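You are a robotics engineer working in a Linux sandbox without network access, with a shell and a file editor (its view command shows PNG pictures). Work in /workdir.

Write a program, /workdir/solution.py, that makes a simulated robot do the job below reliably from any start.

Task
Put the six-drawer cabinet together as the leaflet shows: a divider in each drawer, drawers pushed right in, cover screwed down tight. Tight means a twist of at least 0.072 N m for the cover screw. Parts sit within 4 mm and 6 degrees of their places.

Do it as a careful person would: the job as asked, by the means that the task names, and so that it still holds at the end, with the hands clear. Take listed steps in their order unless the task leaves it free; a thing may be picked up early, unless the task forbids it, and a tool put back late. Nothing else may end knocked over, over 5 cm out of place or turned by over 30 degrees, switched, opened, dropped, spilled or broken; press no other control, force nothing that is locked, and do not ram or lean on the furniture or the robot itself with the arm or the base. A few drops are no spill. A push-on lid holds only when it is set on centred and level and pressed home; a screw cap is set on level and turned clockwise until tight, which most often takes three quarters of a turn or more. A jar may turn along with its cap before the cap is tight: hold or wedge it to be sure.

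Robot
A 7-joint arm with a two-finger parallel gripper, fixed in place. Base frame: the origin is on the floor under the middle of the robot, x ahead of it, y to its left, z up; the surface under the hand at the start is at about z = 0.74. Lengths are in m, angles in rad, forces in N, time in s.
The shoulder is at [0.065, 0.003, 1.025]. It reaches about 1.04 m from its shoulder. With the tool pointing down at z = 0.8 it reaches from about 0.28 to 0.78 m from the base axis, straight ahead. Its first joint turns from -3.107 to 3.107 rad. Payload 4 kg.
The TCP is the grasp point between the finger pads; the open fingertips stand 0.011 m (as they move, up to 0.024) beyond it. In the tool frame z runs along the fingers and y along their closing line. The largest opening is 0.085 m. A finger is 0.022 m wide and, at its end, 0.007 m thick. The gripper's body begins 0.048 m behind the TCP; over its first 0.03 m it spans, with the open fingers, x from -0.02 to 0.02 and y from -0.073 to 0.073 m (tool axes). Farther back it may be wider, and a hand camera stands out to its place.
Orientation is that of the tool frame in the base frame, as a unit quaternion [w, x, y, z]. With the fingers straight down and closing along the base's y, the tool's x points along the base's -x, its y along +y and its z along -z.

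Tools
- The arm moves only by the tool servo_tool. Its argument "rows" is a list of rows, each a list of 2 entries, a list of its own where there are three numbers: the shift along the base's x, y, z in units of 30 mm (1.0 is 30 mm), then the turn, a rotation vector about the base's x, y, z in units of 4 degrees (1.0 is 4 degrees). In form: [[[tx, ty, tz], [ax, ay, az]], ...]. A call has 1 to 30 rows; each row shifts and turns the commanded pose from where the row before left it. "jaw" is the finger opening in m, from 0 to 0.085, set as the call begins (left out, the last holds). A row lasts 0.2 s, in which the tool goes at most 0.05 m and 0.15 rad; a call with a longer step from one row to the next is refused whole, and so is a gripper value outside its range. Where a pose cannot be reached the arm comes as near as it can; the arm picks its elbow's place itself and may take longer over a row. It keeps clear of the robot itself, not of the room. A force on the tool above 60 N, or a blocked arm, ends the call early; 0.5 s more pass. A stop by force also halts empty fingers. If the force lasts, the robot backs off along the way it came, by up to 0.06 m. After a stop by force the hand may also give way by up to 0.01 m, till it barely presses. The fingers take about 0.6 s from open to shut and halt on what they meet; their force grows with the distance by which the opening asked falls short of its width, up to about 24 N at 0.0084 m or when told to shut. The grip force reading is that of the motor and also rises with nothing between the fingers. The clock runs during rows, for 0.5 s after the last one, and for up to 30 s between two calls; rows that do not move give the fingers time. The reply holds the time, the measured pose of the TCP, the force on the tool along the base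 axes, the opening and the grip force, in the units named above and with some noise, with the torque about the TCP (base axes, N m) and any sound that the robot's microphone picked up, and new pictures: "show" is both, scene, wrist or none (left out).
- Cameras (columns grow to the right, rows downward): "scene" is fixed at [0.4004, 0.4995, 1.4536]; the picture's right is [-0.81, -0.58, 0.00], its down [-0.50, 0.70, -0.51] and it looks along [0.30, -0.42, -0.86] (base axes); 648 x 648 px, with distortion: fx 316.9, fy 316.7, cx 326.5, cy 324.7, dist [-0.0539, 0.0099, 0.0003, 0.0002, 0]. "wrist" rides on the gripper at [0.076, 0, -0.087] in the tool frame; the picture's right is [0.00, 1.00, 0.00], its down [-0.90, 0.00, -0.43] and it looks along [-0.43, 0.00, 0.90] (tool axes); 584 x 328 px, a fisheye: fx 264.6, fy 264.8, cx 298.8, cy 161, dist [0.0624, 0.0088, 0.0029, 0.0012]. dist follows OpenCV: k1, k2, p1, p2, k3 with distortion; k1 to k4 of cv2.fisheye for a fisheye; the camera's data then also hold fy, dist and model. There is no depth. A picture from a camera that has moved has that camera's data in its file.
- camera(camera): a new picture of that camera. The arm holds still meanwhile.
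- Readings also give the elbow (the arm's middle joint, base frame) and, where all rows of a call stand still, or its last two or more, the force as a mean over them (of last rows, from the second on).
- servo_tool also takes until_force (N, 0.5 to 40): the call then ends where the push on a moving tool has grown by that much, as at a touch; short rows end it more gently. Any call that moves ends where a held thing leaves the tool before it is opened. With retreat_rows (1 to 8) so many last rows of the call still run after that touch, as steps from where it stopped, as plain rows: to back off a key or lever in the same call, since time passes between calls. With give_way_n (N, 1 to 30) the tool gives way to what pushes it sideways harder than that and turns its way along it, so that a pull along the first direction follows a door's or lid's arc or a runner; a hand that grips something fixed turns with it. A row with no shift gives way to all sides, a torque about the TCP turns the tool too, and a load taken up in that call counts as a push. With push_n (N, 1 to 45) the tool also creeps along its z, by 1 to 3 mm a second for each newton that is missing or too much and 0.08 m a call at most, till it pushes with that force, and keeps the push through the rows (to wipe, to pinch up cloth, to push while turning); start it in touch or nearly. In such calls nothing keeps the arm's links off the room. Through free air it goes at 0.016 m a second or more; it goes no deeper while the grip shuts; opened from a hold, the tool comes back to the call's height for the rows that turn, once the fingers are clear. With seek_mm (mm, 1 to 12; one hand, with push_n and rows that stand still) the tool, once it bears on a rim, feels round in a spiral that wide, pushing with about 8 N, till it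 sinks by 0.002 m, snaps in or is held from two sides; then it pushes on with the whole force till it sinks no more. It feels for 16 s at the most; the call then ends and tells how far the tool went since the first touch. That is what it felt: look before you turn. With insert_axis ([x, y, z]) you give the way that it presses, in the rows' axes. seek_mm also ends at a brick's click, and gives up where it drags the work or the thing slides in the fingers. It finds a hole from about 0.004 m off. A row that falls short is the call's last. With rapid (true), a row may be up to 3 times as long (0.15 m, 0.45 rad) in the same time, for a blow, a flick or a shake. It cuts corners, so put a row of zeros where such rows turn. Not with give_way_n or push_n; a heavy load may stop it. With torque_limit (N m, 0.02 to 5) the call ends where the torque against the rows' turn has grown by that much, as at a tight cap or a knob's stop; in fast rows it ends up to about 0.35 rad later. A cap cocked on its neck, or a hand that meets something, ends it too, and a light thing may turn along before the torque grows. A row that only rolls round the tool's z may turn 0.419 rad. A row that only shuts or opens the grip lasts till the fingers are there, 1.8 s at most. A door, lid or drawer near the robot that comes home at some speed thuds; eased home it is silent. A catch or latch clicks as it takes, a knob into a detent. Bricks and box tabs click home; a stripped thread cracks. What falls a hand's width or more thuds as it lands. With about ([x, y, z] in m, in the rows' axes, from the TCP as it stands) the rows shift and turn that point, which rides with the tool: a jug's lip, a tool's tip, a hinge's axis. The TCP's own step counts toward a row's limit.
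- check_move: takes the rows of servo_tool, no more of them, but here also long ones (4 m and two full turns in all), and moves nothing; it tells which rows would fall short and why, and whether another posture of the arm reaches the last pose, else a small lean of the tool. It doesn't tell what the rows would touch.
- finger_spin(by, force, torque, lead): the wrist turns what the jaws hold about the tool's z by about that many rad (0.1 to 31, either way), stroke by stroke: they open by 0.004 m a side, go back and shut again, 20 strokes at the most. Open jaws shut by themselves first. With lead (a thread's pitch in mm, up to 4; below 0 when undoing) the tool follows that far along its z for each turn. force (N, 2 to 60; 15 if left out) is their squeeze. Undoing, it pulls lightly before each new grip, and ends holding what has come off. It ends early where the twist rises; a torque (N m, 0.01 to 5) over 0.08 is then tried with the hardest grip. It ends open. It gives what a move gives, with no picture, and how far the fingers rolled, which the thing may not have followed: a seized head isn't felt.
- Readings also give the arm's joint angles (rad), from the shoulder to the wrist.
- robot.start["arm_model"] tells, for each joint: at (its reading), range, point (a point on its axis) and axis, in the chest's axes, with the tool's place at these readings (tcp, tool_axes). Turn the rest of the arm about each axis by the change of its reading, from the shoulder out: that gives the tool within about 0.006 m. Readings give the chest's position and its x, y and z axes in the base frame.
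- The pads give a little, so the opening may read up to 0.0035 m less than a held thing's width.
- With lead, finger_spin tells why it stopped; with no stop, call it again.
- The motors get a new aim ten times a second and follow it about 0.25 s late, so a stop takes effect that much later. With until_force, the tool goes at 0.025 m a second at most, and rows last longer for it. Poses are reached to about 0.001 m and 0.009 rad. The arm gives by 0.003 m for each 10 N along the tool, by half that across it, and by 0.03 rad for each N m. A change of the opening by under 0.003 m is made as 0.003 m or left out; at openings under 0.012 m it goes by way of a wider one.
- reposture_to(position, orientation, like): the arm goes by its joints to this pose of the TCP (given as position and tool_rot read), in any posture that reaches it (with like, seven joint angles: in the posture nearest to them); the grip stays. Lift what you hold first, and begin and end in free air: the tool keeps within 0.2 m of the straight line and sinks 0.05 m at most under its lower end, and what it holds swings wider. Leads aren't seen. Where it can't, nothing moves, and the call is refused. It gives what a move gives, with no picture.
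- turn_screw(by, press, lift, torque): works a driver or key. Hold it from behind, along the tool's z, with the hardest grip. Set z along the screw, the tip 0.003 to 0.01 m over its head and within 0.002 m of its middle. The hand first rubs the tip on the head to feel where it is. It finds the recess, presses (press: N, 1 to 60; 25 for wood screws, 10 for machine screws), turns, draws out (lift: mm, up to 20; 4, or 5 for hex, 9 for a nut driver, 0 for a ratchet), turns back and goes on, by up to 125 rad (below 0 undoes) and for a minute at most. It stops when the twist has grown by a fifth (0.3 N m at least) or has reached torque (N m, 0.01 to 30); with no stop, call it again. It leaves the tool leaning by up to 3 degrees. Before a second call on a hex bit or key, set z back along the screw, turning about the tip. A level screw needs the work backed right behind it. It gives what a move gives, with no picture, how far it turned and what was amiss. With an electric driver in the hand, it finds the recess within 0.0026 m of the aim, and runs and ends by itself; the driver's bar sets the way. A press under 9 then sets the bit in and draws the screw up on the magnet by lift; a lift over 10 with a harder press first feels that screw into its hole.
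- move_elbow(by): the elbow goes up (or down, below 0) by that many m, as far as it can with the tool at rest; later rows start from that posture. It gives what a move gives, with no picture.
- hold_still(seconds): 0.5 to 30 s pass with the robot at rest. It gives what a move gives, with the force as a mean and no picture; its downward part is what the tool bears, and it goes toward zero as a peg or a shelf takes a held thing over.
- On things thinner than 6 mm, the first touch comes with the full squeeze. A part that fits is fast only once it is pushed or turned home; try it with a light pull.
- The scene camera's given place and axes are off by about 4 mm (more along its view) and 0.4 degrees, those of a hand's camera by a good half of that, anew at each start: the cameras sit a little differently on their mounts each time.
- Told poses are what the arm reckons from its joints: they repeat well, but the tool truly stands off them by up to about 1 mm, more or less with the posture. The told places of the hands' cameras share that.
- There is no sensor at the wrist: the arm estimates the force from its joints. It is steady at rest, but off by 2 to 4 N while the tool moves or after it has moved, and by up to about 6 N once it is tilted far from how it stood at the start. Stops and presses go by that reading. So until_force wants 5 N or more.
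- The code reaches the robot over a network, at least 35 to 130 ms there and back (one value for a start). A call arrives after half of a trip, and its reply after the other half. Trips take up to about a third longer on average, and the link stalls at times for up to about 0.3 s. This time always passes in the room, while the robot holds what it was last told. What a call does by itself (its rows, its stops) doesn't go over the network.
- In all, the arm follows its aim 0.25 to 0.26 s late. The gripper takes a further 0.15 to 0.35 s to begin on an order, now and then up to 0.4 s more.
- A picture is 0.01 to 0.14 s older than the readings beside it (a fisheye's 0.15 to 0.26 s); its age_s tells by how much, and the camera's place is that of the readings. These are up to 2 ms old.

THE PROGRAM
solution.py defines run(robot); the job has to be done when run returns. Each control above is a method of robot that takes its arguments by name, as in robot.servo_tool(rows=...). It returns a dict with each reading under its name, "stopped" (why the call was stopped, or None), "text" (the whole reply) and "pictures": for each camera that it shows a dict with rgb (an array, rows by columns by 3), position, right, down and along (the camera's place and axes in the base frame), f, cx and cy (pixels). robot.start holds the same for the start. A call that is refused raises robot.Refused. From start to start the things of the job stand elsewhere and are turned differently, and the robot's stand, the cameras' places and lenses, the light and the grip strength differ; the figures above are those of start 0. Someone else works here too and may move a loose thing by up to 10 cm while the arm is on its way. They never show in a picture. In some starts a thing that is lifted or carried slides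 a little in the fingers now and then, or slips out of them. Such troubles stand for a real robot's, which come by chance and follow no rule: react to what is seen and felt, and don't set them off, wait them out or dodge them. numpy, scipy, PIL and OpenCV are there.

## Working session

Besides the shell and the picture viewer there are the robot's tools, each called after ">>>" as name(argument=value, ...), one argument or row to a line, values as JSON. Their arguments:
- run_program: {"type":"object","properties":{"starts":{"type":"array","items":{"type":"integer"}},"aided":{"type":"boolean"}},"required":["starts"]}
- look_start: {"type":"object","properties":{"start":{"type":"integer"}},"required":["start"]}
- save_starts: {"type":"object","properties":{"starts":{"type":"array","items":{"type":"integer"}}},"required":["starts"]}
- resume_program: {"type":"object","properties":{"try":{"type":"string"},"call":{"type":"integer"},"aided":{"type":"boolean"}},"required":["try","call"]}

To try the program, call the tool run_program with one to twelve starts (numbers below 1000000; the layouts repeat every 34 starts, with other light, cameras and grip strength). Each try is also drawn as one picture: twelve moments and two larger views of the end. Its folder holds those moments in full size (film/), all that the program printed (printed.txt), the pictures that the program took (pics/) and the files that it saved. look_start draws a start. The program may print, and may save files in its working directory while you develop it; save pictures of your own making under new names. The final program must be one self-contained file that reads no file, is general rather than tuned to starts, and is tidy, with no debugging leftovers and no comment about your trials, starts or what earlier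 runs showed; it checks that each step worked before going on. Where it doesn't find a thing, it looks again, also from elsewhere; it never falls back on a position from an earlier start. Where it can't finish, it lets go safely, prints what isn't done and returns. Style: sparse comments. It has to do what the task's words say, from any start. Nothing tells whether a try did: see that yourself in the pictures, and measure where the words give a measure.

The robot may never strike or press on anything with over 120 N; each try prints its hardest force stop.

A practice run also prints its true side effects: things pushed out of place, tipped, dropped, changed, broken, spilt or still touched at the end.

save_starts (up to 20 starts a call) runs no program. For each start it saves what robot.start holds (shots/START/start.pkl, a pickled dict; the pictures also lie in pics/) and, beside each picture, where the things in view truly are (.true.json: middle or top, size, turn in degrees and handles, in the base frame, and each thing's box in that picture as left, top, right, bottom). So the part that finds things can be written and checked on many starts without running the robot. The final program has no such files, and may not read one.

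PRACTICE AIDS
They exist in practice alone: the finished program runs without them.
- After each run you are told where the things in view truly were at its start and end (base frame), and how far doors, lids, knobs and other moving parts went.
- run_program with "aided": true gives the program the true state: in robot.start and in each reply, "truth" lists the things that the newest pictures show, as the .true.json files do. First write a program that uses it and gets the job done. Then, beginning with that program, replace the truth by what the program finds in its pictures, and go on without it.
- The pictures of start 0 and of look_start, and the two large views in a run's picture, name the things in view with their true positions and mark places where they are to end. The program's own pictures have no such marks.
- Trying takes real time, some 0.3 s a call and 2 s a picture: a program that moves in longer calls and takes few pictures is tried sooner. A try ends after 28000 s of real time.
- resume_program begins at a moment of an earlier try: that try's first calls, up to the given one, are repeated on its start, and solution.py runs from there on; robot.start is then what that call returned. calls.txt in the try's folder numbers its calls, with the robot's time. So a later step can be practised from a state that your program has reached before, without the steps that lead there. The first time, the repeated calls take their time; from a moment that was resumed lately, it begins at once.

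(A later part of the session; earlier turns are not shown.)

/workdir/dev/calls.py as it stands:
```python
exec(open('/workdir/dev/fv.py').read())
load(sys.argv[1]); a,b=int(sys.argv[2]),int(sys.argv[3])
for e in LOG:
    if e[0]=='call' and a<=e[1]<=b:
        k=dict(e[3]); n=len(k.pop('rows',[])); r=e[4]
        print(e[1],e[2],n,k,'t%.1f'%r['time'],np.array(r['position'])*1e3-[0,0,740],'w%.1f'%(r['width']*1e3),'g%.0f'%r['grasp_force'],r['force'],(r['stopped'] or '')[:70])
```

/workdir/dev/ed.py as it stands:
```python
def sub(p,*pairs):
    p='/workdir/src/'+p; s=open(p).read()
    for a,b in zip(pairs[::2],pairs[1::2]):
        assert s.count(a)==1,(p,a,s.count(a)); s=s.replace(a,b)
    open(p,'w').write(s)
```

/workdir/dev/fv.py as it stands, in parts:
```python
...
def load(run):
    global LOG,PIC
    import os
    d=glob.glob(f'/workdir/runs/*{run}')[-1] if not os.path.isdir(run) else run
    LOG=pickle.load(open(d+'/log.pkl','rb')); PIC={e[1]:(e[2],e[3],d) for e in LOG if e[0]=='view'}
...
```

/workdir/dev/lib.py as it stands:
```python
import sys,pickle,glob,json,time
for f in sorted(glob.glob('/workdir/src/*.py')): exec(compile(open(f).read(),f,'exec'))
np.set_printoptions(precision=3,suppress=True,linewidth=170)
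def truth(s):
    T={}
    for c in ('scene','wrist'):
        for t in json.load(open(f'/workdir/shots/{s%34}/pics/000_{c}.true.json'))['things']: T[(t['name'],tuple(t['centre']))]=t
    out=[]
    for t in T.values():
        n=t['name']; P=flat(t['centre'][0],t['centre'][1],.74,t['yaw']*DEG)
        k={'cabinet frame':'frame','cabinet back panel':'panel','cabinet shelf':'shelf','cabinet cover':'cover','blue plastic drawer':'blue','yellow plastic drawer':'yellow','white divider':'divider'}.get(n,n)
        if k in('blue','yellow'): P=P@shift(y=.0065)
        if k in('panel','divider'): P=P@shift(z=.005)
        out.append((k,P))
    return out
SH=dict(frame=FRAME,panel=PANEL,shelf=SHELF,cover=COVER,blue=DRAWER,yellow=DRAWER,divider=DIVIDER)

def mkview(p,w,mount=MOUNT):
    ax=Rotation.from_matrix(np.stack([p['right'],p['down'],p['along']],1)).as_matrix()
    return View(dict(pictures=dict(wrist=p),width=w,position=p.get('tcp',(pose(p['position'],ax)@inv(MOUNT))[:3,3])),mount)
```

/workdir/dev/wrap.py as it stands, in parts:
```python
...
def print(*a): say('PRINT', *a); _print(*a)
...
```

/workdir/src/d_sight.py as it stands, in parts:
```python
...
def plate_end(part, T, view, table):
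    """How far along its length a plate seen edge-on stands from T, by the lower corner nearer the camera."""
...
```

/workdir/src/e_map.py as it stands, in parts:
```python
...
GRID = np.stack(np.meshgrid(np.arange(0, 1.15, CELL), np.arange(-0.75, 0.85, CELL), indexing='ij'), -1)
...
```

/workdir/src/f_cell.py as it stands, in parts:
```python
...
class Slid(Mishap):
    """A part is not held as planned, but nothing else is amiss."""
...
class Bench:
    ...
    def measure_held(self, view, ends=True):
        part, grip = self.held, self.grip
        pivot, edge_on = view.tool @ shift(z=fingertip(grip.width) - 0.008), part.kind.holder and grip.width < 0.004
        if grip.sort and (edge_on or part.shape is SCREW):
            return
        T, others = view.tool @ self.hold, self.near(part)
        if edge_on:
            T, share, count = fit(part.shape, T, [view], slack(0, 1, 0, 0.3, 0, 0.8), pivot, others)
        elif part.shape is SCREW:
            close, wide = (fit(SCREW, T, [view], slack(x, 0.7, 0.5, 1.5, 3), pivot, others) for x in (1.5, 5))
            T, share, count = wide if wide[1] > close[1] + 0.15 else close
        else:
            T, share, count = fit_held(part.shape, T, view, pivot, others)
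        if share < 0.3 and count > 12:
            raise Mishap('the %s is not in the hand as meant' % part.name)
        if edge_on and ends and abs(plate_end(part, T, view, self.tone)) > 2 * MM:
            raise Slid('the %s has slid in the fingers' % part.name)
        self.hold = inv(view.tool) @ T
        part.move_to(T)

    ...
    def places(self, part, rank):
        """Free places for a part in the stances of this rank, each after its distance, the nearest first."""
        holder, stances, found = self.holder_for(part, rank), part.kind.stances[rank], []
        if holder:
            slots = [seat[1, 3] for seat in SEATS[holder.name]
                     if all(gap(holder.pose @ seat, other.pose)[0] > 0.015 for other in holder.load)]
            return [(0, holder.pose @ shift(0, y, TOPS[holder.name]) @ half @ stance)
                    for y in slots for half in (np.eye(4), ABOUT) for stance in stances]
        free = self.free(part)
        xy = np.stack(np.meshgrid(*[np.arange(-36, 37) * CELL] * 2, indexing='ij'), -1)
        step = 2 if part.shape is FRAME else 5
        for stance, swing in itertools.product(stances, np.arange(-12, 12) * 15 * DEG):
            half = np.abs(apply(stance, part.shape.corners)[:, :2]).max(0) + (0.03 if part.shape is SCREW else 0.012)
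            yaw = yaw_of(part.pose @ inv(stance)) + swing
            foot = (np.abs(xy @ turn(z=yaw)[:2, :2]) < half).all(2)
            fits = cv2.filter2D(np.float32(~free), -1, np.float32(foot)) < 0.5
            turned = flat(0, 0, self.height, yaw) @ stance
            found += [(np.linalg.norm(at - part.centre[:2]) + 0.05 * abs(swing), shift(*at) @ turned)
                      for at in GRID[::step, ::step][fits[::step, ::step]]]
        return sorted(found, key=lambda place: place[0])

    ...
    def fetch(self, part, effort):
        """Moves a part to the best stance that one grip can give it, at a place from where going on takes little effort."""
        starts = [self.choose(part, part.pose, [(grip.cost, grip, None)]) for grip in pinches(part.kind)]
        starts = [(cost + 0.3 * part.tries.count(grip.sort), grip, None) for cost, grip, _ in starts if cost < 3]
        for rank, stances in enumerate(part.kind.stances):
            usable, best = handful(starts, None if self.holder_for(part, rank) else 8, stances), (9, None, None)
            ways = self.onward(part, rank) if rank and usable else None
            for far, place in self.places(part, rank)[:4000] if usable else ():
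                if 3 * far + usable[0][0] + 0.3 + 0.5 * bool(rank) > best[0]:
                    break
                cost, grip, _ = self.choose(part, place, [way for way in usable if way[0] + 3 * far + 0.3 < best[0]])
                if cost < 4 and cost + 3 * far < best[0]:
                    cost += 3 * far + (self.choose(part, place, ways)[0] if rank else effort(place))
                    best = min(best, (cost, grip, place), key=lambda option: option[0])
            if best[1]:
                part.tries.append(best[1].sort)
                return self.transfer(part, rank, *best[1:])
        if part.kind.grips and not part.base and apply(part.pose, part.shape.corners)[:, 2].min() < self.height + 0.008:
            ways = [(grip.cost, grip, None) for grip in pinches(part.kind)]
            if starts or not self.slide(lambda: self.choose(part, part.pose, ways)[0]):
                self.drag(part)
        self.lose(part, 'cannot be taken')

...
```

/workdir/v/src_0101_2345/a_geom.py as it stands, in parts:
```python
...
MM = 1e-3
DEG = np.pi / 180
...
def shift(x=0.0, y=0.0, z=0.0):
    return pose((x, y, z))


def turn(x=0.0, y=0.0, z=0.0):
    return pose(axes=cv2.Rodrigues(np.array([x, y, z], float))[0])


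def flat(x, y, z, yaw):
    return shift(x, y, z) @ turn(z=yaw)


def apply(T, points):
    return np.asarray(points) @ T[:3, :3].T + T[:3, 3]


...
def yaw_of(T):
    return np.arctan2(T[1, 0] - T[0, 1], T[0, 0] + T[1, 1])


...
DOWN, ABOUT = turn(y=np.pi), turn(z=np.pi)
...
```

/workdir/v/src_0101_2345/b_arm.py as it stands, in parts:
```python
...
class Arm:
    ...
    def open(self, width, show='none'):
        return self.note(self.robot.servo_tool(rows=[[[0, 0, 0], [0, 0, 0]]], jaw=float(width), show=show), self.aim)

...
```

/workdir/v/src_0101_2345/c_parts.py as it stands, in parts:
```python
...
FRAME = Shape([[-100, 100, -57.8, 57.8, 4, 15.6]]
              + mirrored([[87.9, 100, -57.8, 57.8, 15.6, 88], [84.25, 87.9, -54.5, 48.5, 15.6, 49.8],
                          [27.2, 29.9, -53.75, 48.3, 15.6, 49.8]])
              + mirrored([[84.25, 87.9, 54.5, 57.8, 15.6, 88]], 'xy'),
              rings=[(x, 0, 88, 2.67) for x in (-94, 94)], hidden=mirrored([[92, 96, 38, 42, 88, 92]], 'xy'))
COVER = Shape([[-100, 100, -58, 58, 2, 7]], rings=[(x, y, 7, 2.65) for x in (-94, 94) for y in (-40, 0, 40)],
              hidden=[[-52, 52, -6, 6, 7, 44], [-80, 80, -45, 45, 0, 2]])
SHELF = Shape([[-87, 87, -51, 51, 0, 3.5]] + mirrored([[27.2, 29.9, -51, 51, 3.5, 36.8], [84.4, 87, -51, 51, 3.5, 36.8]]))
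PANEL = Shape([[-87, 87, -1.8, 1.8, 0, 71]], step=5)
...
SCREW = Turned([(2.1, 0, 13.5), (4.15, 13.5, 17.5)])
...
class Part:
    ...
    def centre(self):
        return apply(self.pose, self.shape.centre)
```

View /workdir/v/a.png

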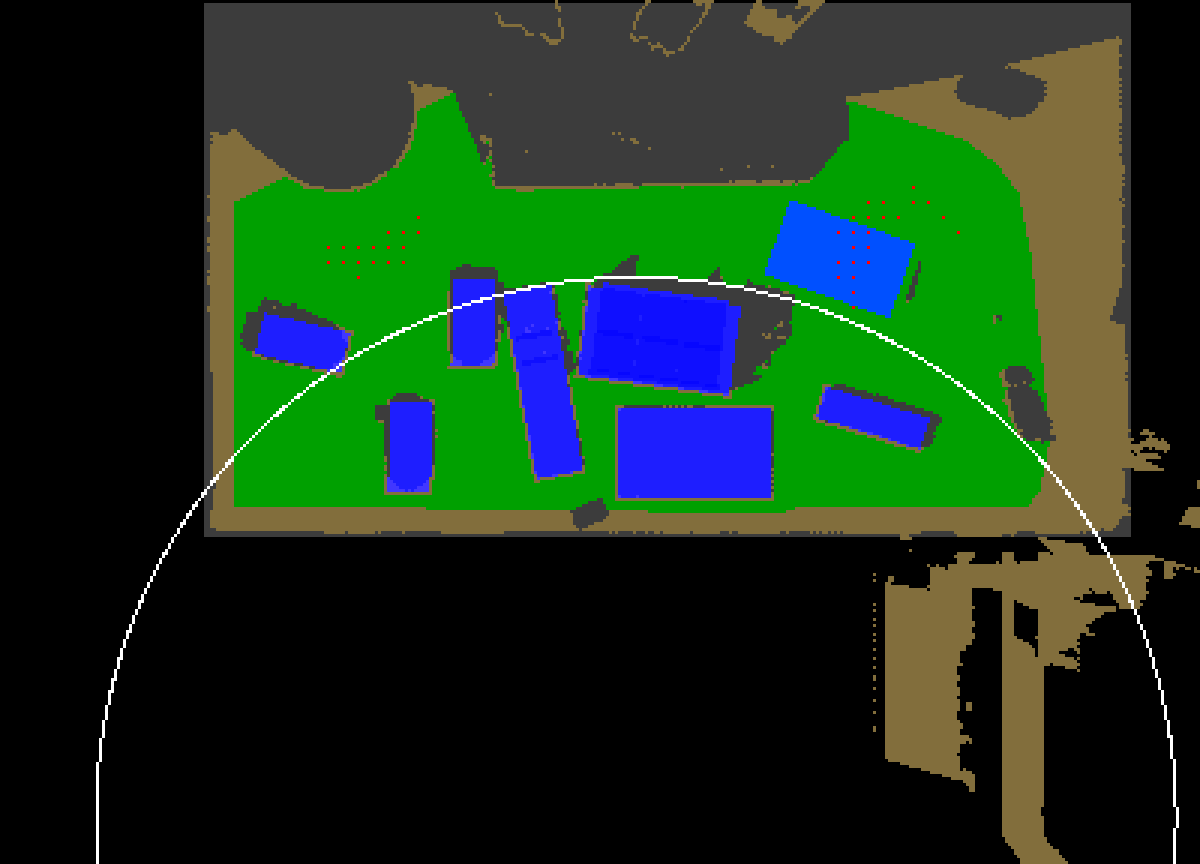

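```bash
cd /workdir && python - <<'E'
exec(open('/workdir/dev/ed.py').read())
sub('f_cell.py',
'''        step = 2 if part.shape is FRAME else 5
''','''        step = {FRAME: 2, SHELF: 3, COVER: 3}.get(part.shape, 5)
''',
'''.max(0) + (0.03 if part.shape is SCREW else 0.012)
''','''.max(0) + 0.018 * (part.shape is SCREW)
''',
'''            foot = (np.abs(xy @ turn(z=yaw)[:2, :2]) < half).all(2)
            fits = cv2.filter2D(np.float32(~free), -1, np.float32(foot)) < 0.5
''','''            out = (np.abs(xy @ turn(z=yaw)[:2, :2]) - half).max(2)
            fits, snug = (cv2.filter2D(np.float32(~free), -1, np.float32(out < m))[::step, ::step] for m in (0.004, 0.012))
''',
'''            found += [(np.linalg.norm(at - part.centre[:2]) + 0.05 * abs(swing), shift(*at) @ turned)
                      for at in GRID[::step, ::step][fits[::step, ::step]]]
''','''            found += [(np.linalg.norm(at - part.centre[:2]) + 0.05 * abs(swing) + 0.15 * tight, shift(*at) @ turned)
                      for at, tight in zip(GRID[::step, ::step][fits < 0.5], snug[fits < 0.5] > 0.5)]
''',
'''        for rank, stances in enumerate(part.kind.stances):
''','''        for rank, stances in enumerate(part.kind.stances[:None if part.fallen else 1]):
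''')
E
sed -i 's/^for far,place in pl\[:4000:200\].*//; s/^for far,place in pl\[::9\].*//' dev/q49.py; python dev/q49.py | tail -5 | cut -c1-200
```

```text
ways [np.float64(0.98), np.float64(0.0), np.float64(0.41), np.float64(0.98), np.float64(0.0), np.float64(0.41)] direct inf
211 [(np.float64(0.28), (3, 300, 0)), (np.float64(0.32), (4, 300, 0)), (np.float64(0.35), (0, 285, 0)), (np.float64(0.35), (2, 285, 0)), (np.float64(0.35), (1, 285, 0)), (np.float64(0.35), (1, 300, 0)
1192 [np.float64(0.0), np.float64(0.13), np.float64(0.18), np.float64(0.26), np.float64(0.29), np.float64(0.32), np.float64(0.42), np.float64(0.67), np.float64(0.8), np.float64(0.84), np.float64(1.03)
transfer 0 (2, 285, 0) [ 0.696 -0.318  0.758]
5.155332326889038
```

```bash
cd /workdir && awk '$1+0>=16 && $1+0<=100' runs/046_start121/log.txt | grep -vE "settle|found|calib" | cut -c1-110 | head -75
```

```text
  20    90    fit 58 whole4 (-0.1 -0.8 -0.0 | 0.0 -0.0 -0.1) 0.77/344
  20    90    fit 59 STAND (0.1 -0.2 -0.0 | 0.0 -0.0 -0.1) 0.79/217
  20    90    fit 60 PANEL (0.7 -0.4 -0.0 | -0.7 0.0 0.0) 0.82/387
  22    99    fit 66 whole4 (0.2 0.8 -0.1 | -0.0 -0.0 -0.2) 0.69/274
  22    99    fit 67 STAND (0.1 -0.1 -0.0 | 0.0 -0.0 0.1) 0.71/215
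  22    99    fit 68 PANEL (-0.1 0.3 -0.0 | 0.0 0.0 0.2) 0.73/58
  25   104    fit 76 PANEL (0.0 0.0 0.0 | -0.0 -0.0 0.3) 0.73/38
  26   105 insert frame  
  27   110    fit 82 PANEL (0.0 0.1 -0.0 | 0.0 0.0 -0.2) 0.58/43
  27   110    end -0.9
  27   110    fit 83 FRAME (-0.1 -0.1 0.0 | 0.0 0.0 -0.0) 0.83/566
  28   113    fit 87 PANEL (-0.0 0.0 -0.0 | 0.0 0.0 -0.1) 0.69/43
  28   113    end -0.9
  28   113    fit 88 FRAME (-0.0 0.1 -0.0 | 0.0 0.0 0.1) 0.83/551
  30   115   touch row 5: z159.1
  31   116    fit 96 PANEL (-0.0 0.0 -0.0 | 0.0 0.0 -0.0) 0.61/43
  31   116    end -0.9
  33   118    fit 102 PANEL (-0.0 -0.0 -0.0 | -0.0 0.0 0.0) 0.58/43
  33   118    end -1.3
  33   118    fit 103 FRAME (-0.1 -0.0 -0.1 | 0.0 0.0 -0.1) 0.84/569
  34   121    fit 107 PANEL (-0.0 0.0 -0.0 | 0.0 0.0 -0.1) 0.57/43
  34   121    end -1.3
  34   121    fit 108 FRAME (-0.0 0.1 0.3 | 0.0 0.0 0.0) 0.81/532
  36   123   touch row 5: z159.2
  37   124    fit 116 PANEL (-0.0 -0.0 -0.0 | 0.0 0.0 -0.0) 0.55/43
  37   124    end -1.4
  39   126    fit 122 PANEL (-0.0 -0.0 -0.0 | -0.0 0.0 0.1) 0.55/43
  39   126    end -1.5
  39   126    fit 123 FRAME (0.2 -0.6 -0.0 | 0.0 -0.0 -0.0) 0.82/582
  40   129    fit 127 PANEL (-0.0 0.0 -0.0 | 0.0 0.0 -0.0) 0.57/43
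  40   129    end -1.5
  40   129    fit 128 FRAME (-0.2 0.2 0.1 | 0.0 0.0 0.1) 0.82/570
  44   133   touch row 5: z158.7
  45   134    fit 140 PANEL (-0.0 -0.0 -0.0 | 0.0 0.0 -0.0) 0.56/43
  45   134    end -1.5
  47   136    fit 146 PANEL (0.0 0.0 -0.0 | 0.0 0.0 0.0) 0.52/43
  47   136    end -1.5
  47   136    fit 147 FRAME (-0.0 -0.2 -0.3 | 0.0 0.0 -0.0) 0.87/566
  48   138    fit 151 PANEL (0.0 0.0 0.0 | 0.0 -0.0 -0.1) 0.56/43
  48   138    end -1.7
  48   138    fit 152 FRAME (0.1 0.2 0.3 | 0.0 0.0 -0.1) 0.80/538
  50   141   touch row 5: z158.8
  51   142    fit 160 PANEL (0.0 0.0 0.0 | 0.0 -0.0 0.0) 0.56/43
  51   142    end -1.5
  53   144    fit 166 PANEL (0.0 -0.0 0.0 | 0.0 -0.0 0.0) 0.55/43
  53   144    end -1.6
  53   144    fit 167 FRAME (0.3 -0.1 -0.0 | 0.0 -0.0 0.1) 0.76/584
  54   146    fit 171 PANEL (0.0 0.0 0.0 | -0.0 -0.0 -0.0) 0.57/44
  54   146    end -1.6
  54   146    fit 172 FRAME (-0.2 -0.1 0.3 | 0.0 0.0 -0.1) 0.80/550
  59   151   touch row 5: z158.1
  60   152    fit 186 PANEL (0.0 -0.0 0.0 | 0.0 -0.0 0.0) 0.69/36
  60   152    end -1.7
  62   154    fit 192 PANEL (0.0 -0.0 0.0 | -0.0 -0.0 0.0) 0.61/43
  62   154    end -2.0
  62   154    fit 193 FRAME (-0.2 0.2 -0.2 | 0.0 0.0 -0.0) 0.82/577
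  63   157    fit 197 PANEL (0.0 0.0 0.0 | 0.0 -0.0 -0.0) 0.61/43
  63   157    end -2.0
  63   157    fit 198 FRAME (0.1 0.3 -0.0 | 0.0 0.0 0.0) 0.80/554
  66   160   touch row 5: z157.7
  67   161    fit 208 PANEL (0.0 0.0 0.0 | 0.0 -0.0 0.0) 0.66/43
  67   161    end -2.0
  68   162   MISHAP in insert the back panel does not go in
  68   162 recover 
  68   162 put_back
  68   162 slot_in stand 
  69   167    fit 214 PANEL (0.0 0.0 0.0 | -0.0 -0.0 -0.2) 0.60/46
  69   167    fit 215 STAND (-0.2 -0.1 0.0 | -0.0 0.0 0.3) 0.79/177
  70   168    fit 219 STAND (0.0 0.4 0.0 | -0.0 0.0 0.0) 0.73/98
  72   172 release stand
  85   200 take back panel w4 c0.00 None
  89   222    fit 274 whole4 (-0.0 -0.7 -0.0 | 0.0 -0.0 0.3) 0.61/345
  89   222    fit 275 STAND (0.2 -0.2 -0.0 | 0.0 -0.0 -0.3) 0.75/213
  89   222    fit 276 PANEL (0.1 0.6 0.0 | 0.1 -0.0 0.1) 0.78/345
  91   231    fit 282 whole4 (0.0 0.8 -0.1 | -0.0 0.0 -0.1) 0.69/276
```

```bash
cd /workdir && cat > dev/q50.py <<'E'
exec(open('/workdir/dev/fv.py').read())
import re,os
for d in sorted(glob.glob('/workdir/runs/0*')):
    if not os.path.exists(d+'/log.pkl') or d.split('/')[-1]<'030': continue
    try: load(d)
    except Exception: continue
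    TR={e[1]:e[2] for e in LOG if e[0]=='truth'}
    if not TR: continue
    L=open(d+'/log.txt').read().split('\n'); ends=[(int(l[:4]),float(l.split()[-1]),i) for i,l in enumerate(L) if l[11:].strip().startswith('end ')]
    fits={e[1]:e for e in LOG if e[0]=='fit' and isinstance(e[2],str) and e[2]=='PANEL'}
    fr={e[1]:e for e in LOG if e[0]=='fit' and isinstance(e[2],str) and e[2]=='FRAME'}
    out=[]
    for c,e,i in ends:
        if c not in fits or c not in TR or c not in fr: continue
        T=fits[c][8][0]; F=fr[c][8][0]
        if apply(inv(F),T[:3,3])[2]>0.1: continue
        tp=[t for t in TR[c] if 'panel' in t['name']]; tf=[t for t in TR[c] if 'frame' in t['name']]
        if not tp or not tf: continue
        Ft=flat(*tf[0]['centre'][:2],F[2,3],tf[0]['yaw']*DEG)
        if Ft[:3,0]@F[:3,0]<0: Ft=Ft@ABOUT
        err=(apply(inv(Ft),tp[0]['centre'])-apply(inv(F),apply(T,PANEL.centre)))*1e3; s=np.sign(T[:3,0]@F[:3,0])
        touch=any('touch' in l for l in L[i:i+5])
        cam=fits[c][4][0][1]; sight=apply(inv(T),cam[:3,3])
        out.append('[%d e%.1f x%.1f y%.1f z%.1f h%.1f %s]'%(c,e,err[0]*s,err[1],err[2],tp[0]['size'][2]*1e3 if 'size' in tp[0] else 0,'T' if touch else ''))
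    if out: print(d.split('/')[-1],'cam',(sight*1e3).round()[[0,2]],' '.join(out[:14]))
print(tp[0])
E
python dev/q50.py | cut -c1-620
```

```text
034_start12 cam [-97. 160.] [28 e0.5 x0.7 y-0.3 z1.1 h71.0 ]
036_start15 cam [-94. 154.] [78 e-1.9 x-1.0 y-0.3 z-1.0 h71.0 T] [89 e-1.8 x-1.4 y-0.1 z-0.5 h71.0 ] [142 e-0.1 x-0.7 y0.1 z0.7 h71.0 ]
036_start16 cam [-99. 160.] [338 e-0.1 x-0.0 y-0.3 z1.3 h71.0 T] [346 e-0.0 x-0.4 y-0.5 z1.5 h71.0 ]
036_start17 cam [-95. 155.] [108 e0.3 x0.0 y0.1 z0.3 h71.0 ]
036_start18 cam [-99. 160.] [71 e-0.0 x-0.9 y-0.6 z1.3 h71.0 ]
037_start19 cam [-95. 156.] [29 e-0.1 x0.7 y-0.1 z0.7 h71.0 ]
037_start20 cam [-98. 162.] [28 e-0.1 x0.1 y0.1 z-0.2 h71.0 ]
037_start21 cam [-95. 155.] [28 e-0.2 x-0.0 y1.6 z0.4 h71.0 ]
037_start23 cam [-97. 160.] [28 e-0.8 x-0.2 y-0.6 z0.9 h71.0 ]
037_start24 cam [ 97. 159.] [27 e-0.1 x0.1 y0.1 z1.5 h71.0 ]
038_start22 cam [-98. 161.] [38 e-0.5 x1.0 y-0.3 z0.6 h71.0 ] [72 e-0.8 x-0.7 y-0.2 z0.7 h71.0 ]
038_start25 cam [-100.  160.] [28 e-0.4 x0.9 y0.1 z-12.8 h71.0 ] [41 e-0.5 x1.1 y-0.5 z-12.2 h71.0 ] [53 e-0.4 x0.9 y-0.6 z-11.9 h71.0 ] [61 e-0.5 x1.0 y-0.9 z-12.2 h71.0 ] [73 e-1.2 x1.1 y-1.3 z-13.1 h71.0 ] [88 e-0.1 x1.6 y-1.6 z-11.7 h71.0 ] [149 e-1.2 x-1.1 y-1.3 z1.8 h71.0 T] [162 e-1.2 x-0.4 y-1.1 z2.2 h71.0 T] [170 e-1.6 x-0.8 y-0.5 z1.7 h71.0 T] [177 e-1.6 x-0.7 y-0.8 z1.4 h71.0 ]
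038_start26 cam [-97. 158.] [29 e-0.1 x0.6 y0.1 z1.4 h71.0 ]
038_start27 cam [-98. 160.] [29 e0.1 x-0.3 y-1.0 z0.7 h71.0 ]
038_start28 cam [-97. 160.] [30 e0.4 x0.7 y-0.1 z1.9 h71.0 ]
038_start32 cam [-99. 162.] [28 e-0.0 x-0.1 y0.3 z1.3 h71.0 ]
039_start1 cam [-100.  165.] [27 e-0.9 x-1.5 y-0.5 z0.7 h71.0 T] [43 e-0.9 x-1.6 y-0.3 z0.5 h71.0 T] [50 e-0.9 x-1.2 y-0.7 z1.5 h71.0 T] [56 e-1.1 x-0.9 y-0.7 z0.9 h71.0 ]
039_start2 cam [-96. 158.] [29 e-0.1 x-0.6 y0.8 z1.2 h71.0 ]
039_start29 cam [-96. 156.] [28 e0.1 x-0.1 y1.4 z0.4 h71.0 ]
039_start30 cam [-95. 154.] [28 e0.2 x-0.7 y-0.9 z0.1 h71.0 ]
039_start31 cam [-95. 158.] [39 e0.4 x0.6 y-0.1 z1.4 h71.0 ]
039_start33 cam [-98. 164.] [28 e0.2 x0.8 y-0.0 z0.7 h71.0 ]
041_start21 cam [-96. 155.] [28 e-0.4 x-1.0 y0.8 z-0.3 h71.0 ]
041_start55 cam [-98. 157.] [28 e-1.2 x-1.0 y0.5 z1.4 h71.0 ] [54 e-0.4 x-1.2 y1.1 z1.1 h71.0 ]
044_start10 cam [-96. 159.] [28 e0.1 x0.8 y0.6 z0.8 h71.0 ]
044_start17 cam [-95. 156.] [38 e-1.2 x-0.2 y-0.3 z-1.5 h71.0 ] [53 e-1.6 x-0.6 y-0.8 z-1.2 h71.0 ] [69 e-1.7 x0.2 y-0.6 z-0.7 h71.0 T] [77 e-1.7 x-0.6 y-0.2 z-1.2 h71.0 ]
044_start22 cam [-99. 161.] [38 e-0.4 x-0.3 y-0.2 z2.0 h71.0 ]
044_start31 cam [-96. 157.] [39 e0.2 x-0.5 y-0.6 z1.9 h71.0 ]
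044_start33 cam [-98. 164.] [28 e0.1 x0.1 y0.5 z0.7 h71.0 ]
044_start55 cam [-99. 156.] [28 e-1.1 x-1.7 y1.0 z1.4 h71.0 ] [50 e-0.9 x-0.9 y0.6 z1.6 h71.0 ] [77 e0.3 x-0.8 y0.9 z0.3 h71.0 ]
046_start108 cam [-97. 161.] [28 e-0.0 x-0.8 y-0.0 z1.1 h71.0 ]
046_start109 cam [-95. 159.] [28 e0.1 x0.1 y0.3 z0.1 h71.0 ]
046_start110 cam [-101.  161.] [28 e-0.2 x0.0 y-1.8 z0.7 h71.0 ]
046_start111 cam [-97. 157.] [28 e0.2 x-0.6 y-0.0 z1.2 h71.0 ]
046_start118 cam [-99. 163.] [29 e-0.9 x-0.8 y-0.1 z1.1 h71.0 T] [42 e-1.0 x-0.5 y0.3 z0.8 h71.0 ]
046_start121 cam [-97. 164.] [28 e-0.9 x-0.9 y-1.2 z-0.0 h71.0 T] [34 e-1.3 x-0.4 y-1.3 z0.0 h71.0 T] [40 e-1.5 x-0.4 y-1.5 z-0.5 h71.0 T] [48 e-1.7 x-0.8 y-0.8 z0.0 h71.0 T] [54 e-1.6 x-1.1 y-0.7 z-0.6 h71.0 T] [63 e-2.0 x-0.7 y-1.6 z-0.2 h71.0 T] [116 e-1.1 x-0.3 y-1.0 z-0.2 h71.0 T] [127 e-1.5 x-0.4 y-1.7 z-0.3 h71.0 T] [142 e-1.6 x-0.3 y-1.9 z0.6 h71.0 ] [149 e-1.9 x-1.1 y-1.6 z-0.2 h71.0 T] [180 e-1.1 x-0.7 y-0.7 z0.2 h71.0 T] [212 e-0.5 x-0.2 y-1.0 z-0.4 h71.0 T] [218 e-1.3 x-0.3 y-1.3 z-0.3 h71.0 T] [224 e-1.4 x-0.1 y-1.1 z0.1 h71.0 T]
046_start124 cam [-96. 161.] [39 e0.3 x0.4 y-1.0 z-0.0 h71.0 ]
046_start126 cam [ 97. 158.] [27 e0.0 x-0.1 y0.7 z1.4 h71.0 ] [53 e0.0 x0.4 y0.7 z1.7 h71.0 ]
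{'name': 'cabinet back panel', 'centre': [0.458, 0.163, 0.869], 'size': [0.174, 0.004, 0.071], 'yaw': -171.0, 'tilt': 0, 'foot_top_z': [0.833, 0.904]}
```

```bash
cd /workdir && python - <<'E'
exec(open('/workdir/dev/ed.py').read())
sub('f_cell.py',
'''        if edge_on and ends and abs(plate_end(part, T, view, self.tone)) > 2 * MM:
            raise Slid('the %s has slid in the fingers' % part.name)
''','''        if edge_on and ends:
            end = plate_end(part, T, view, self.tone)
            if abs(end + (grip.pose @ self.hold)[0, 3] * (part.shape is PANEL)) > 2.3 * MM:
                raise Slid('the %s has slid in the fingers' % part.name)
            T = T @ shift(end * (part.shape is PANEL))
''')
E
awk '$1+0>=196 && $1+0<=228' runs/046_start109/log.txt | grep -vE "found|calib" | cut -c1-100 | head -60; awk '$1+0>=625 && $1+0<=670' runs/046_start109/log.txt | grep -vE "found|calib|settle" | cut -c1-150 | head -30
```

```text
 201   416    settle 1.61 -> 0.95 in 10
 202   417   touch row 4: z121.5
 203   418    HELD 643 SHELF (0.1 0.1 -0.8 | -0.5 0.1 -0.0) 0.67/521
 205   421    HELD 649 SHELF (-0.1 -0.1 0.4 | 0.2 0.0 -0.0) 0.62/521
 205   421    fit 650 whole49 (0.3 0.1 -0.0 | -0.0 0.0 -0.1) 0.73/187
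 205   421    fit 651 FRAME (0.1 0.1 -0.0 | -0.0 0.0 -0.1) 0.71/139
 206   424    HELD 655 SHELF (0.5 0.1 0.0 | 0.2 -0.4 -0.3) 0.64/525
 206   424    fit 656 whole49 (-0.2 0.0 -0.1 | 0.0 0.0 0.1) 0.77/183
 206   424    fit 657 FRAME (-0.0 0.0 -0.0 | 0.0 -0.0 -0.0) 0.79/135
 217   433    settle 0.75 -> 0.75 in 10
 219   436    HELD 685 SHELF (0.1 -0.6 -3.5 | -0.5 1.1 0.0) 0.53/518
 221   438    HELD 691 SHELF (-0.0 0.6 2.7 | 0.4 -1.2 -0.1) 0.57/470
 221   438    fit 692 whole49 (0.5 -0.6 -0.0 | -0.0 -0.0 -0.0) 0.75/196
 221   438    fit 693 FRAME (0.0 -0.0 0.0 | -0.0 -0.0 -0.0) 0.77/141
 222   441    HELD 697 SHELF (0.0 0.1 -0.2 | 0.2 -0.2 0.1) 0.60/470
 222   441    fit 698 whole49 (-0.4 0.5 -0.0 | -0.0 -0.0 0.1) 0.87/142
 222   441    fit 699 FRAME (0.0 0.0 0.0 | -0.0 0.0 -0.0) 0.93/97
 223   442    settle 0.45 -> 0.45 in 0
 224   444   touch row 4: z120.3
 225   445    HELD 707 SHELF (-0.1 -0.0 0.1 | -0.3 0.4 0.1) 0.62/523
 226   446   MISHAP in insert the shelf does not go in
 226   446 recover 
 226   446 lay_down
 227   447 release 
 625  1814    fit 1992 whole90 (-0.8 0.1 0.2 | -0.0 -0.0 -0.1) 0.92/222
 625  1814    fit 1993 COVER (0.0 -0.0 0.0 | -0.0 -0.0 0.1) 0.94/215
 626  1820    fit 1997 whole90 (0.7 -0.2 -0.1 | 0.0 0.0 0.0) 0.71/681
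 626  1820    fit 1998 COVER (-0.2 -0.1 -0.0 | 0.0 0.0 -0.0) 0.76/336
 626  1820    fit 1999 HEAD (-0.6 -0.0 -1.5 | -0.0 0.0 0.0) 0.74/48
 626  1820 head 5.5
 631  1891   ! finger_spin z116  fingers rolled: 14.992|strokes: 6
 634  1903    fit 2017 whole90 (-0.5 0.5 0.1 | 0.0 -0.0 -0.0) 0.94/183
 634  1903    fit 2018 COVER (0.0 0.0 0.0 | 0.0 -0.0 0.0) 0.94/176
 635  1909    fit 2022 whole90 (0.4 -0.2 0.1 | 0.0 0.0 0.1) 0.74/688
 635  1909    fit 2023 COVER (-0.0 0.0 0.0 | 0.0 0.0 -0.1) 0.77/336
 635  1909    fit 2024 HEAD (-0.7 -0.1 -3.3 | 0.0 0.0 -0.0) 0.81/48
 635  1909 head 3.7
 639  1983   ! finger_spin z117  fingers rolled: 14.992|strokes: 6
 642  1995    fit 2040 whole90 (-0.4 -0.1 0.0 | 0.0 -0.0 -0.1) 0.94/188
 642  1995    fit 2041 COVER (-0.0 -0.0 0.0 | 0.0 -0.0 0.1) 0.95/181
 643  2001    fit 2045 whole90 (0.7 0.0 0.0 | 0.0 0.0 0.1) 0.73/679
 643  2001    fit 2046 COVER (-0.4 -0.0 0.0 | 0.0 0.0 -0.1) 0.76/330
 643  2001    fit 2047 HEAD (-0.3 -0.0 -4.2 | 0.0 -0.0 -0.0) 0.77/48
 643  2001 head 2.8
 647  2008   ! finger_spin z120 the grip shut on nothing fingers rolled: 0.0|strokes: 0
 648  2009   MISHAP in tighten the fingers have missed the screw
 648  2009 recover 
 660  2035 screw_in cover 
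 660  2035 screw_in cover 
 660  2035 tighten screw cover 
 661  2043    fit 2097 whole90 (-0.2 -0.2 -0.0 | 0.0 -0.0 0.1) 0.93/222
 661  2043    fit 2098 COVER (0.0 -0.0 -0.0 | 0.0 -0.0 0.1) 0.95/215
 662  2049    fit 2102 whole90 (0.1 -0.2 0.1 | 0.0 0.0 -0.0) 0.75/635
 662  2049    fit 2103 COVER (0.0 -0.0 -0.0 | 0.0 0.0 -0.0) 0.77/332
```

```bash
cd /workdir && awk '$1+0>=150 && $1+0<=200' runs/046_start109/log.txt | grep -vE "found|calib| fit " | cut -c1-100 | tail -22; awk '$1+0>=660' runs/046_start109/log.txt | grep -E "head|finger|PRINT" | cut -c1-150 | head -30; python dev/calls.py 046_start109 644 648 | cut -c1-220; grep -hE " head |finger_spin" runs/046_start1{08,10,11,18,21,26}/log.txt | awk '{ if ($3=="head") printf "h%s ",$4; else {s=($0 ~ /twist|hard/)?"!":""; match($0,/rolled: [0-9.]+/); printf "s%s%s ", substr($0,RSTART+8,4), s} } END {print ""}'
```

```text
 150   355 insert frame  
 151   360    HELD 501 SHELF (0.9 0.1 -0.2 | 0.0 -0.3 -0.0) 0.61/522
 152   363    HELD 507 SHELF (0.2 0.0 0.0 | 0.0 -0.1 -0.1) 0.65/524
 163   372    settle 1.18 -> 0.87 in 10
 164   374   touch row 4: z122.4
 165   375    HELD 537 SHELF (0.1 -0.1 -0.3 | 1.0 -0.7 0.1) 0.61/527
 167   377    HELD 543 SHELF (0.0 0.2 -0.2 | 0.1 0.1 0.0) 0.63/528
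 168   380    HELD 549 SHELF (0.0 0.0 -0.1 | -0.0 -0.0 -0.0) 0.67/528
 169   381    settle 0.40 -> 0.40 in 0
 170   383   touch row 4: z123.1
 171   384    HELD 559 SHELF (0.0 0.0 0.0 | 0.1 -0.2 -0.0) 0.71/527
 173   386    HELD 565 SHELF (-0.1 0.0 -0.0 | 0.0 0.2 0.0) 0.63/527
 174   389    HELD 571 SHELF (0.1 0.0 -0.1 | 0.1 -0.2 -0.0) 0.67/527
 185   398    settle 1.03 -> 0.73 in 10
 186   400   touch row 5: z119.0
 187   401    HELD 601 SHELF (-0.7 -0.2 -0.6 | -0.2 0.0 0.4) 0.52/522
 189   404    HELD 607 SHELF (0.1 0.1 -0.1 | 0.1 0.1 -0.1) 0.62/522
 190   406    HELD 613 SHELF (0.0 -0.0 0.2 | 0.3 -0.2 0.0) 0.67/522
 662  2049 head 2.6
 669  2108   ! finger_spin z117  fingers rolled: 6.999|strokes: 6
 672  2117 head 2.9
 678  2159   ! finger_spin z117  fingers rolled: 6.999|strokes: 4
 680  2166 PRINT The cabinet is assembled.
644 servo_tool 4 {'show': 'none', 'jaw': 0.02} t2002.7 [ 465.5 -134.6  128.4] w19.6 g0 [-0.4, -2.1, -1.9] 
645 servo_tool 4 {'show': 'none', 'until_force': 8} t2004.1 [ 465.3 -134.3  117.9] w19.6 g0 [-0.9, -2.8, 1.2] 
646 servo_tool 1 {'show': 'none', 'until_force': 6} t2004.9 [ 465.5 -134.6  117. ] w19.6 g0 [0.2, -1.6, 0.7] 
647 finger_spin 0 {'by': 7, 'lead': 0.05, 'torque': 0.2, 'force': 60} t2008.0 [ 465.  -134.3  120.1] w0.0 g20 [-2.4, -2.2, -0.6] the grip shut on nothing
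648 servo_tool 2 {'show': 'none', 'jaw': 0.02} t2009.0 [ 464.6 -133.9  135.4] w20.0 g0 [0.0, 0.1, -1.1] 
h8.1 s14.3 h6.8 s14.4 h4.7 s14.4 h3.5 s6.99 h3.5 s6.99 h3.0 s6.99 h7.3 s14.9 h5.3 s14.9 h3.5 s6.99 h7.2 s12.9 h5.3 s14.9 h3.5 s6.99 h3.1 s6.99 h7.7 s14.9 h5.8 s14.9 h4.0 s9.73! h3.0 s6.99 h8.1 s14.6 h6.1 s14.6 h4.2 s9.47 h3.0 s6.99 h3.0 s6.99 h8.3 s14.9 h6.5 s14.9 h4.6 s14.9 h3.6 s6.99 h3.3 s6.99 h8.1 s14.8 h6.4 s14.8 h4.5 s14.8 h3.5 s6.99 h3.4 s6.99 h8.3 s14.9 h6.3 s14.9 h4.4 s10.2 h3.3 s6.99 h3.3 s6.99 h7.9 s14.6 h6.3 s14.6 h4.2 s14.6 h3.3 s6.99 h3.2 s6.99 h8.3 s14.9 h6.6 s14.9 h4.2 s14.9 h3.2 s6.99 h3.1 s6.99 h8.0 s14.9 h6.0 s14.9 h4.2 s14.9 h3.4 s6.99 h2.9 s6.99 h5.2 s14.9 h6.2 s14.9 h4.4 s14.9 h3.4 s6.99 h3.1 s6.61! 
```

```bash
cd /workdir && cat > dev/q51.py <<'E'
exec(open('/workdir/dev/fv.py').read())
load(sys.argv[1]); a,b=int(sys.argv[2]),int(sys.argv[3])
TR={e[1]:e[2] for e in LOG if e[0]=='truth'}; F=None
for e in LOG:
    if e[0]=='fit' and isinstance(e[2],str) and e[2]=='FRAME': F=e[8][0]
    if e[0]=='fit' and isinstance(e[2],str) and e[2]=='SHELF' and a<=e[1]<=b and e[1] in TR and F is not None:
        t=TR[e[1]]; tf=[x for x in t if 'frame' in x['name']]
        if not tf: continue
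        Ft=flat(*tf[0]['centre'][:2],F[2,3],tf[0]['yaw']*DEG)
        if Ft[:3,0]@F[:3,0]<0: Ft=Ft@ABOUT
        D=inv(F)@e[8][0]
        print(e[1],'bel',(apply(D,SHELF.centre)*1e3).round(1),(D[2,:2]/DEG).round(1),round((yaw_of(D)/DEG+90)%180-90,1),'|',' '.join('%s %s y%.0f t%s z%s'%(x['name'][8:13],(apply(inv(Ft),x['centre'])*1e3).round(1),(x['yaw']-tf[0]['yaw']+90)%180-90,x['tilt'],x['foot_top_z']) for x in t if 'shelf' in x['name'] or 'panel' in x['name']))
E
python dev/q51.py 046_start109 150 300; python dev/fv.py 046_start109 2 2 150,60,450,260 c165 c171 c187 c225
```

```text
151 bel [ -0.2  -3.9 142. ] [-0.1  0.4] 0.2 | back  [ 0.1 51.6 50.9] y0 t0 z[0.756, 0.827] shelf [ 56.9  -5.  141.9] y0 t0 z[0.863, 0.901]
152 bel [  0.3  -3.1 112. ] [0.1 0.2] -0.1 | back  [ 0.1 51.6 51. ] y0 t0 z[0.756, 0.827] shelf [ 57.1  -4.  112. ] y-1 t0 z[0.833, 0.871]
165 bel [ -0.6  -2.1 109.6] [0.5 0.4] 0.2 | back  [ 0.1 51.6 51. ] y0 t0 z[0.756, 0.827] shelf [ 56.2  -2.8 110. ] y0 t0 z[0.831, 0.869]
167 bel [ -0.9  -2.5 141.9] [-0.4  0.1] 0.2 | back  [ 0.1 51.6 51. ] y0 t0 z[0.756, 0.827] shelf [ 56.2  -2.8 141. ] y0 t1 z[0.862, 0.901]
168 bel [ -0.5  -2.7 111.8] [-0.4  0.1] 0.3 | back  [ 0.1 51.6 51. ] y0 t0 z[0.756, 0.827] shelf [ 56.2  -2.8 111. ] y0 t1 z[0.832, 0.871]
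171 bel [  0.   -2.9 110.1] [0.4 0.2] 0.2 | back  [ 0.1 51.6 51. ] y0 t0 z[0.756, 0.827] shelf [ 57.2  -3.  110. ] y0 t0 z[0.831, 0.869]
173 bel [ -0.6  -2.1 141.3] [-0.5 -0.4] 0.1 | back  [ 0.1 51.6 51. ] y0 t0 z[0.756, 0.827] shelf [ 56.2  -2.8 141. ] y0 t1 z[0.86, 0.901]
174 bel [ -0.1  -2.8 111.5] [-0.3  0.2] -0.0 | back  [ 0.1 51.6 51. ] y0 t0 z[0.756, 0.827] shelf [ 57.1  -4.  111. ] y-1 t1 z[0.831, 0.87]
187 bel [ -0.1  -1.3 106.5] [ 1.  -0.1] -0.5 | back  [ 0.1 51.6 51. ] y0 t0 z[0.756, 0.827] shelf [ 57.2  -3.  109. ] y0 t2 z[0.828, 0.871]
189 bel [  0.2  -2.5 141.9] [0.2 0.2] 0.1 | back  [ 0.1 51.6 51. ] y0 t0 z[0.756, 0.827] shelf [ 57.2  -3.  142. ] y0 t0 z[0.863, 0.901]
190 bel [  0.3  -3.2 110.4] [0.4 0.4] 0.2 | back  [ 0.1 51.6 51. ] y0 t0 z[0.756, 0.827] shelf [ 57.1  -4.  111. ] y0 t0 z[0.832, 0.87]
203 bel [  1.2  -2.6 109.6] [ 0.2 -0.2] 0.1 | back  [ 0.1 51.6 51. ] y0 t0 z[0.756, 0.827] shelf [ 58.1  -4.1 110. ] y0 t1 z[0.831, 0.869]
205 bel [  0.6  -2.9 141.2] [ 0.3 -0.2] 0.2 | back  [ 0.1 51.6 51. ] y0 t0 z[0.756, 0.827] shelf [ 57.1  -4.  142. ] y0 t0 z[0.863, 0.901]
206 bel [ -0.3  -3.1 111.1] [0.  0.7] 0.1 | back  [ 0.1 51.6 51.1] y0 t0 z[0.756, 0.827] shelf [ 57.1  -4.  111.1] y0 t0 z[0.832, 0.87]
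219 bel [ -0.7  -3.  107.7] [ 0.4 -1.2] 0.1 | back  [ 0.1 51.6 51.1] y0 t0 z[0.756, 0.827] shelf [ 56.1  -3.8 108.1] y0 t3 z[0.825, 0.871]
221 bel [ -2.2  -2.9 135.7] [-0.8  1.2] 0.2 | back  [ 0.1 51.6 51.1] y0 t0 z[0.756, 0.827] shelf [ 55.1  -3.7 135.1] y0 t1 z[0.854, 0.896]
222 bel [  0.3  -3.  111.1] [-0.1 -0. ] 0.1 | back  [ 0.1 51.6 51.1] y0 t0 z[0.756, 0.827] shelf [ 58.1  -4.1 111.1] y0 t0 z[0.831, 0.87]
225 bel [ -0.5  -3.2 109.3] [ 0.7 -0.4] -0.0 | back  [ 0.1 51.6 51.2] y0 t0 z[0.756, 0.827] shelf [ 57.1  -4.  110.2] y0 t1 z[0.83, 0.869]
247 bel [51.8 -2.9 96.8] [-20.4   0.3] -0.1 | back  [ 0.1 51.6 51.2] y0 t0 z[0.756, 0.827] shelf [52.  -4.2 96.2] y0 t21 z[0.788, 0.884]
253 bel [52.3 -3.  96.4] [-20.4   0.4] -0.3 | back  [ 0.1 51.6 51.2] y0 t0 z[0.756, 0.827] shelf [52.  -4.2 96.2] y0 t21 z[0.788, 0.884]
255 bel [  70.5 -222.8   66.7] [ 0.7 -0.3] 0.1 | back  [ 0.1 51.6 51.2] y0 t0 z[0.756, 0.827] shelf [  68.7 -224.5   66.2] y0 t1 z[0.786, 0.827]
259 bel [  70.2 -222.8   19. ] [ 0. -0.] 0.1 | back  [ 0.1 51.6 51.2] y0 t0 z[0.756, 0.827] shelf [  68.7 -224.5   18.2] y0 t0 z[0.74, 0.777]
262 bel [  70.1 -223.2   18.3] [ 0. -0.] 0.0 | back  [ 0.1 51.6 50.9] y0 t0 z[0.756, 0.827] shelf [  68.7 -224.5   17.9] y0 t0 z[0.74, 0.777]
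265 bel [  70.  -222.8   18.6] [-0.1  0.1] 0.0 | back  [ 0.1 51.6 50.9] y0 t0 z[0.756, 0.827] shelf [  68.7 -224.5   18.9] y0 t0 z[0.74, 0.777]
267 bel [  0.3  -2.5 141.5] [-0.1  0. ] 0.0 | back  [ 0.1 51.6 50.9] y0 t0 z[0.756, 0.827] shelf [  0.5  -3.1 140.9] y0 t0 z[0.863, 0.9]
268 bel [ -0.6  -2.4 111.7] [-0.1  0.1] -0.0 | back  [ 0.1 51.6 50.8] y0 t0 z[0.756, 0.827] shelf [ -0.5  -3.  111.8] y0 t0 z[0.833, 0.87]
271 bel [ 0.4 -2.1 99.9] [-0.1 -0. ] -0.1 | back  [ 0.1 51.6 50.7] y0 t0 z[0.756, 0.827] shelf [ 0.5 -3.1 99.7] y0 t0 z[0.822, 0.859]
273 bel [ 0.2 -2.1 68.3] [-0.1  0.2] -0.1 | back  [ 0.1 51.6 50.7] y0 t0 z[0.756, 0.827] shelf [ 0.5 -3.1 68.7] y0 t0 z[0.79, 0.827]
275 bel [ 0.6 -2.6 68.2] [ 0. -0.] -0.0 | back  [ 0.1 51.6 50.8] y0 t0 z[0.756, 0.827] shelf [ 0.5 -3.1 67.8] y0 t0 z[0.79, 0.827]
281 bel [ 0.3 -2.9 68.1] [ 0. -0.] 0.0 | back  [ 0.1 51.6 50.8] y0 t0 z[0.756, 0.827] shelf [ 0.5 -3.1 67.8] y0 t0 z[0.79, 0.827]
282 bel [ 0.2 -3.  68.4] [ 0. -0.] 0.1 | back  [ 0.1 51.6 50.8] y0 t0 z[0.756, 0.827] shelf [ 0.5 -3.1 67.8] y0 t0 z[0.79, 0.827]
290 bel [ 0.2 -3.1 68.1] [ 0. -0.] 0.1 | back  [ 0.1 51.6 50.8] y0 t0 z[0.756, 0.827] shelf [ 0.5 -3.1 67.8] y0 t0 z[0.79, 0.827]
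296 bel [ 0.2 -2.9 68.1] [0. 0.] 0.1 | back  [ 0.1 51.6 50.8] y0 t0 z[0.756, 0.827] shelf [ 0.5 -3.1 67.8] y0 t0 z[0.79, 0.827]
297 bel [ 0.2 -3.2 68.3] [ 0. -0.] 0.1 | back  [ 0.1 51.6 50.8] y0 t0 z[0.756, 0.827] shelf [ 0.5 -3.1 67.8] y0 t0 z[0.79, 0.827]
```

```bash
cd /workdir && grep -E "found" runs/046_start109/log.txt | head -2 | grep -oE "^ *[0-9]+|shelf [^ ]*"; awk '$1+0>=140 && $1+0<=150' runs/046_start109/log.txt | cut -c1-100 | tail -9; python - <<'E'
import pickle
L=pickle.load(open('/workdir/runs/046_start109/log.pkl','rb')); last=None
for e in L:
    if e[0]=='truth' and e[1]<150:
        for t in e[2]:
            if 'shelf' in t['name'] and (t['centre'],t['yaw'])!=last: last=(t['centre'],t['yaw']); print(e[1],last)
E
```

```text
  15
shelf 0.53(660,-434,92)
 245
 145   342    fit 478 DIVIDER (0.3 -0.1 -0.0 | -0.0 0.0 0.2) 0.90/73
 145   342    fit 479 DRAWER (-0.1 0.3 -0.0 | -0.0 0.0 -0.0) 0.66/622
 145   342    fit 480 DIVIDER (-0.1 0.1 0.0 | -0.0 0.0 0.1) 0.85/104
 145   342    fit 481 DRAWER (0.3 0.2 -0.0 | -0.0 -0.0 -0.4) 0.62/535
 145   342    fit 482 DIVIDER (0.0 0.2 0.0 | -0.0 0.0 0.3) 0.88/104
 145   342 take shelf w60 c0.40 None
 146   348    fit 487 SHELF (-0.5 0.4 -0.3 | -0.0 -0.0 -0.2) 0.60/580
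 149   353    HELD 495 SHELF (-1.0 -0.0 -0.7 | 0.2 0.1 0.0) 0.58/522
 150   355 insert frame  
1 ([0.655, -0.374, 0.758], -88.0)
149 ([0.655, -0.374, 0.759], -88.0)
```

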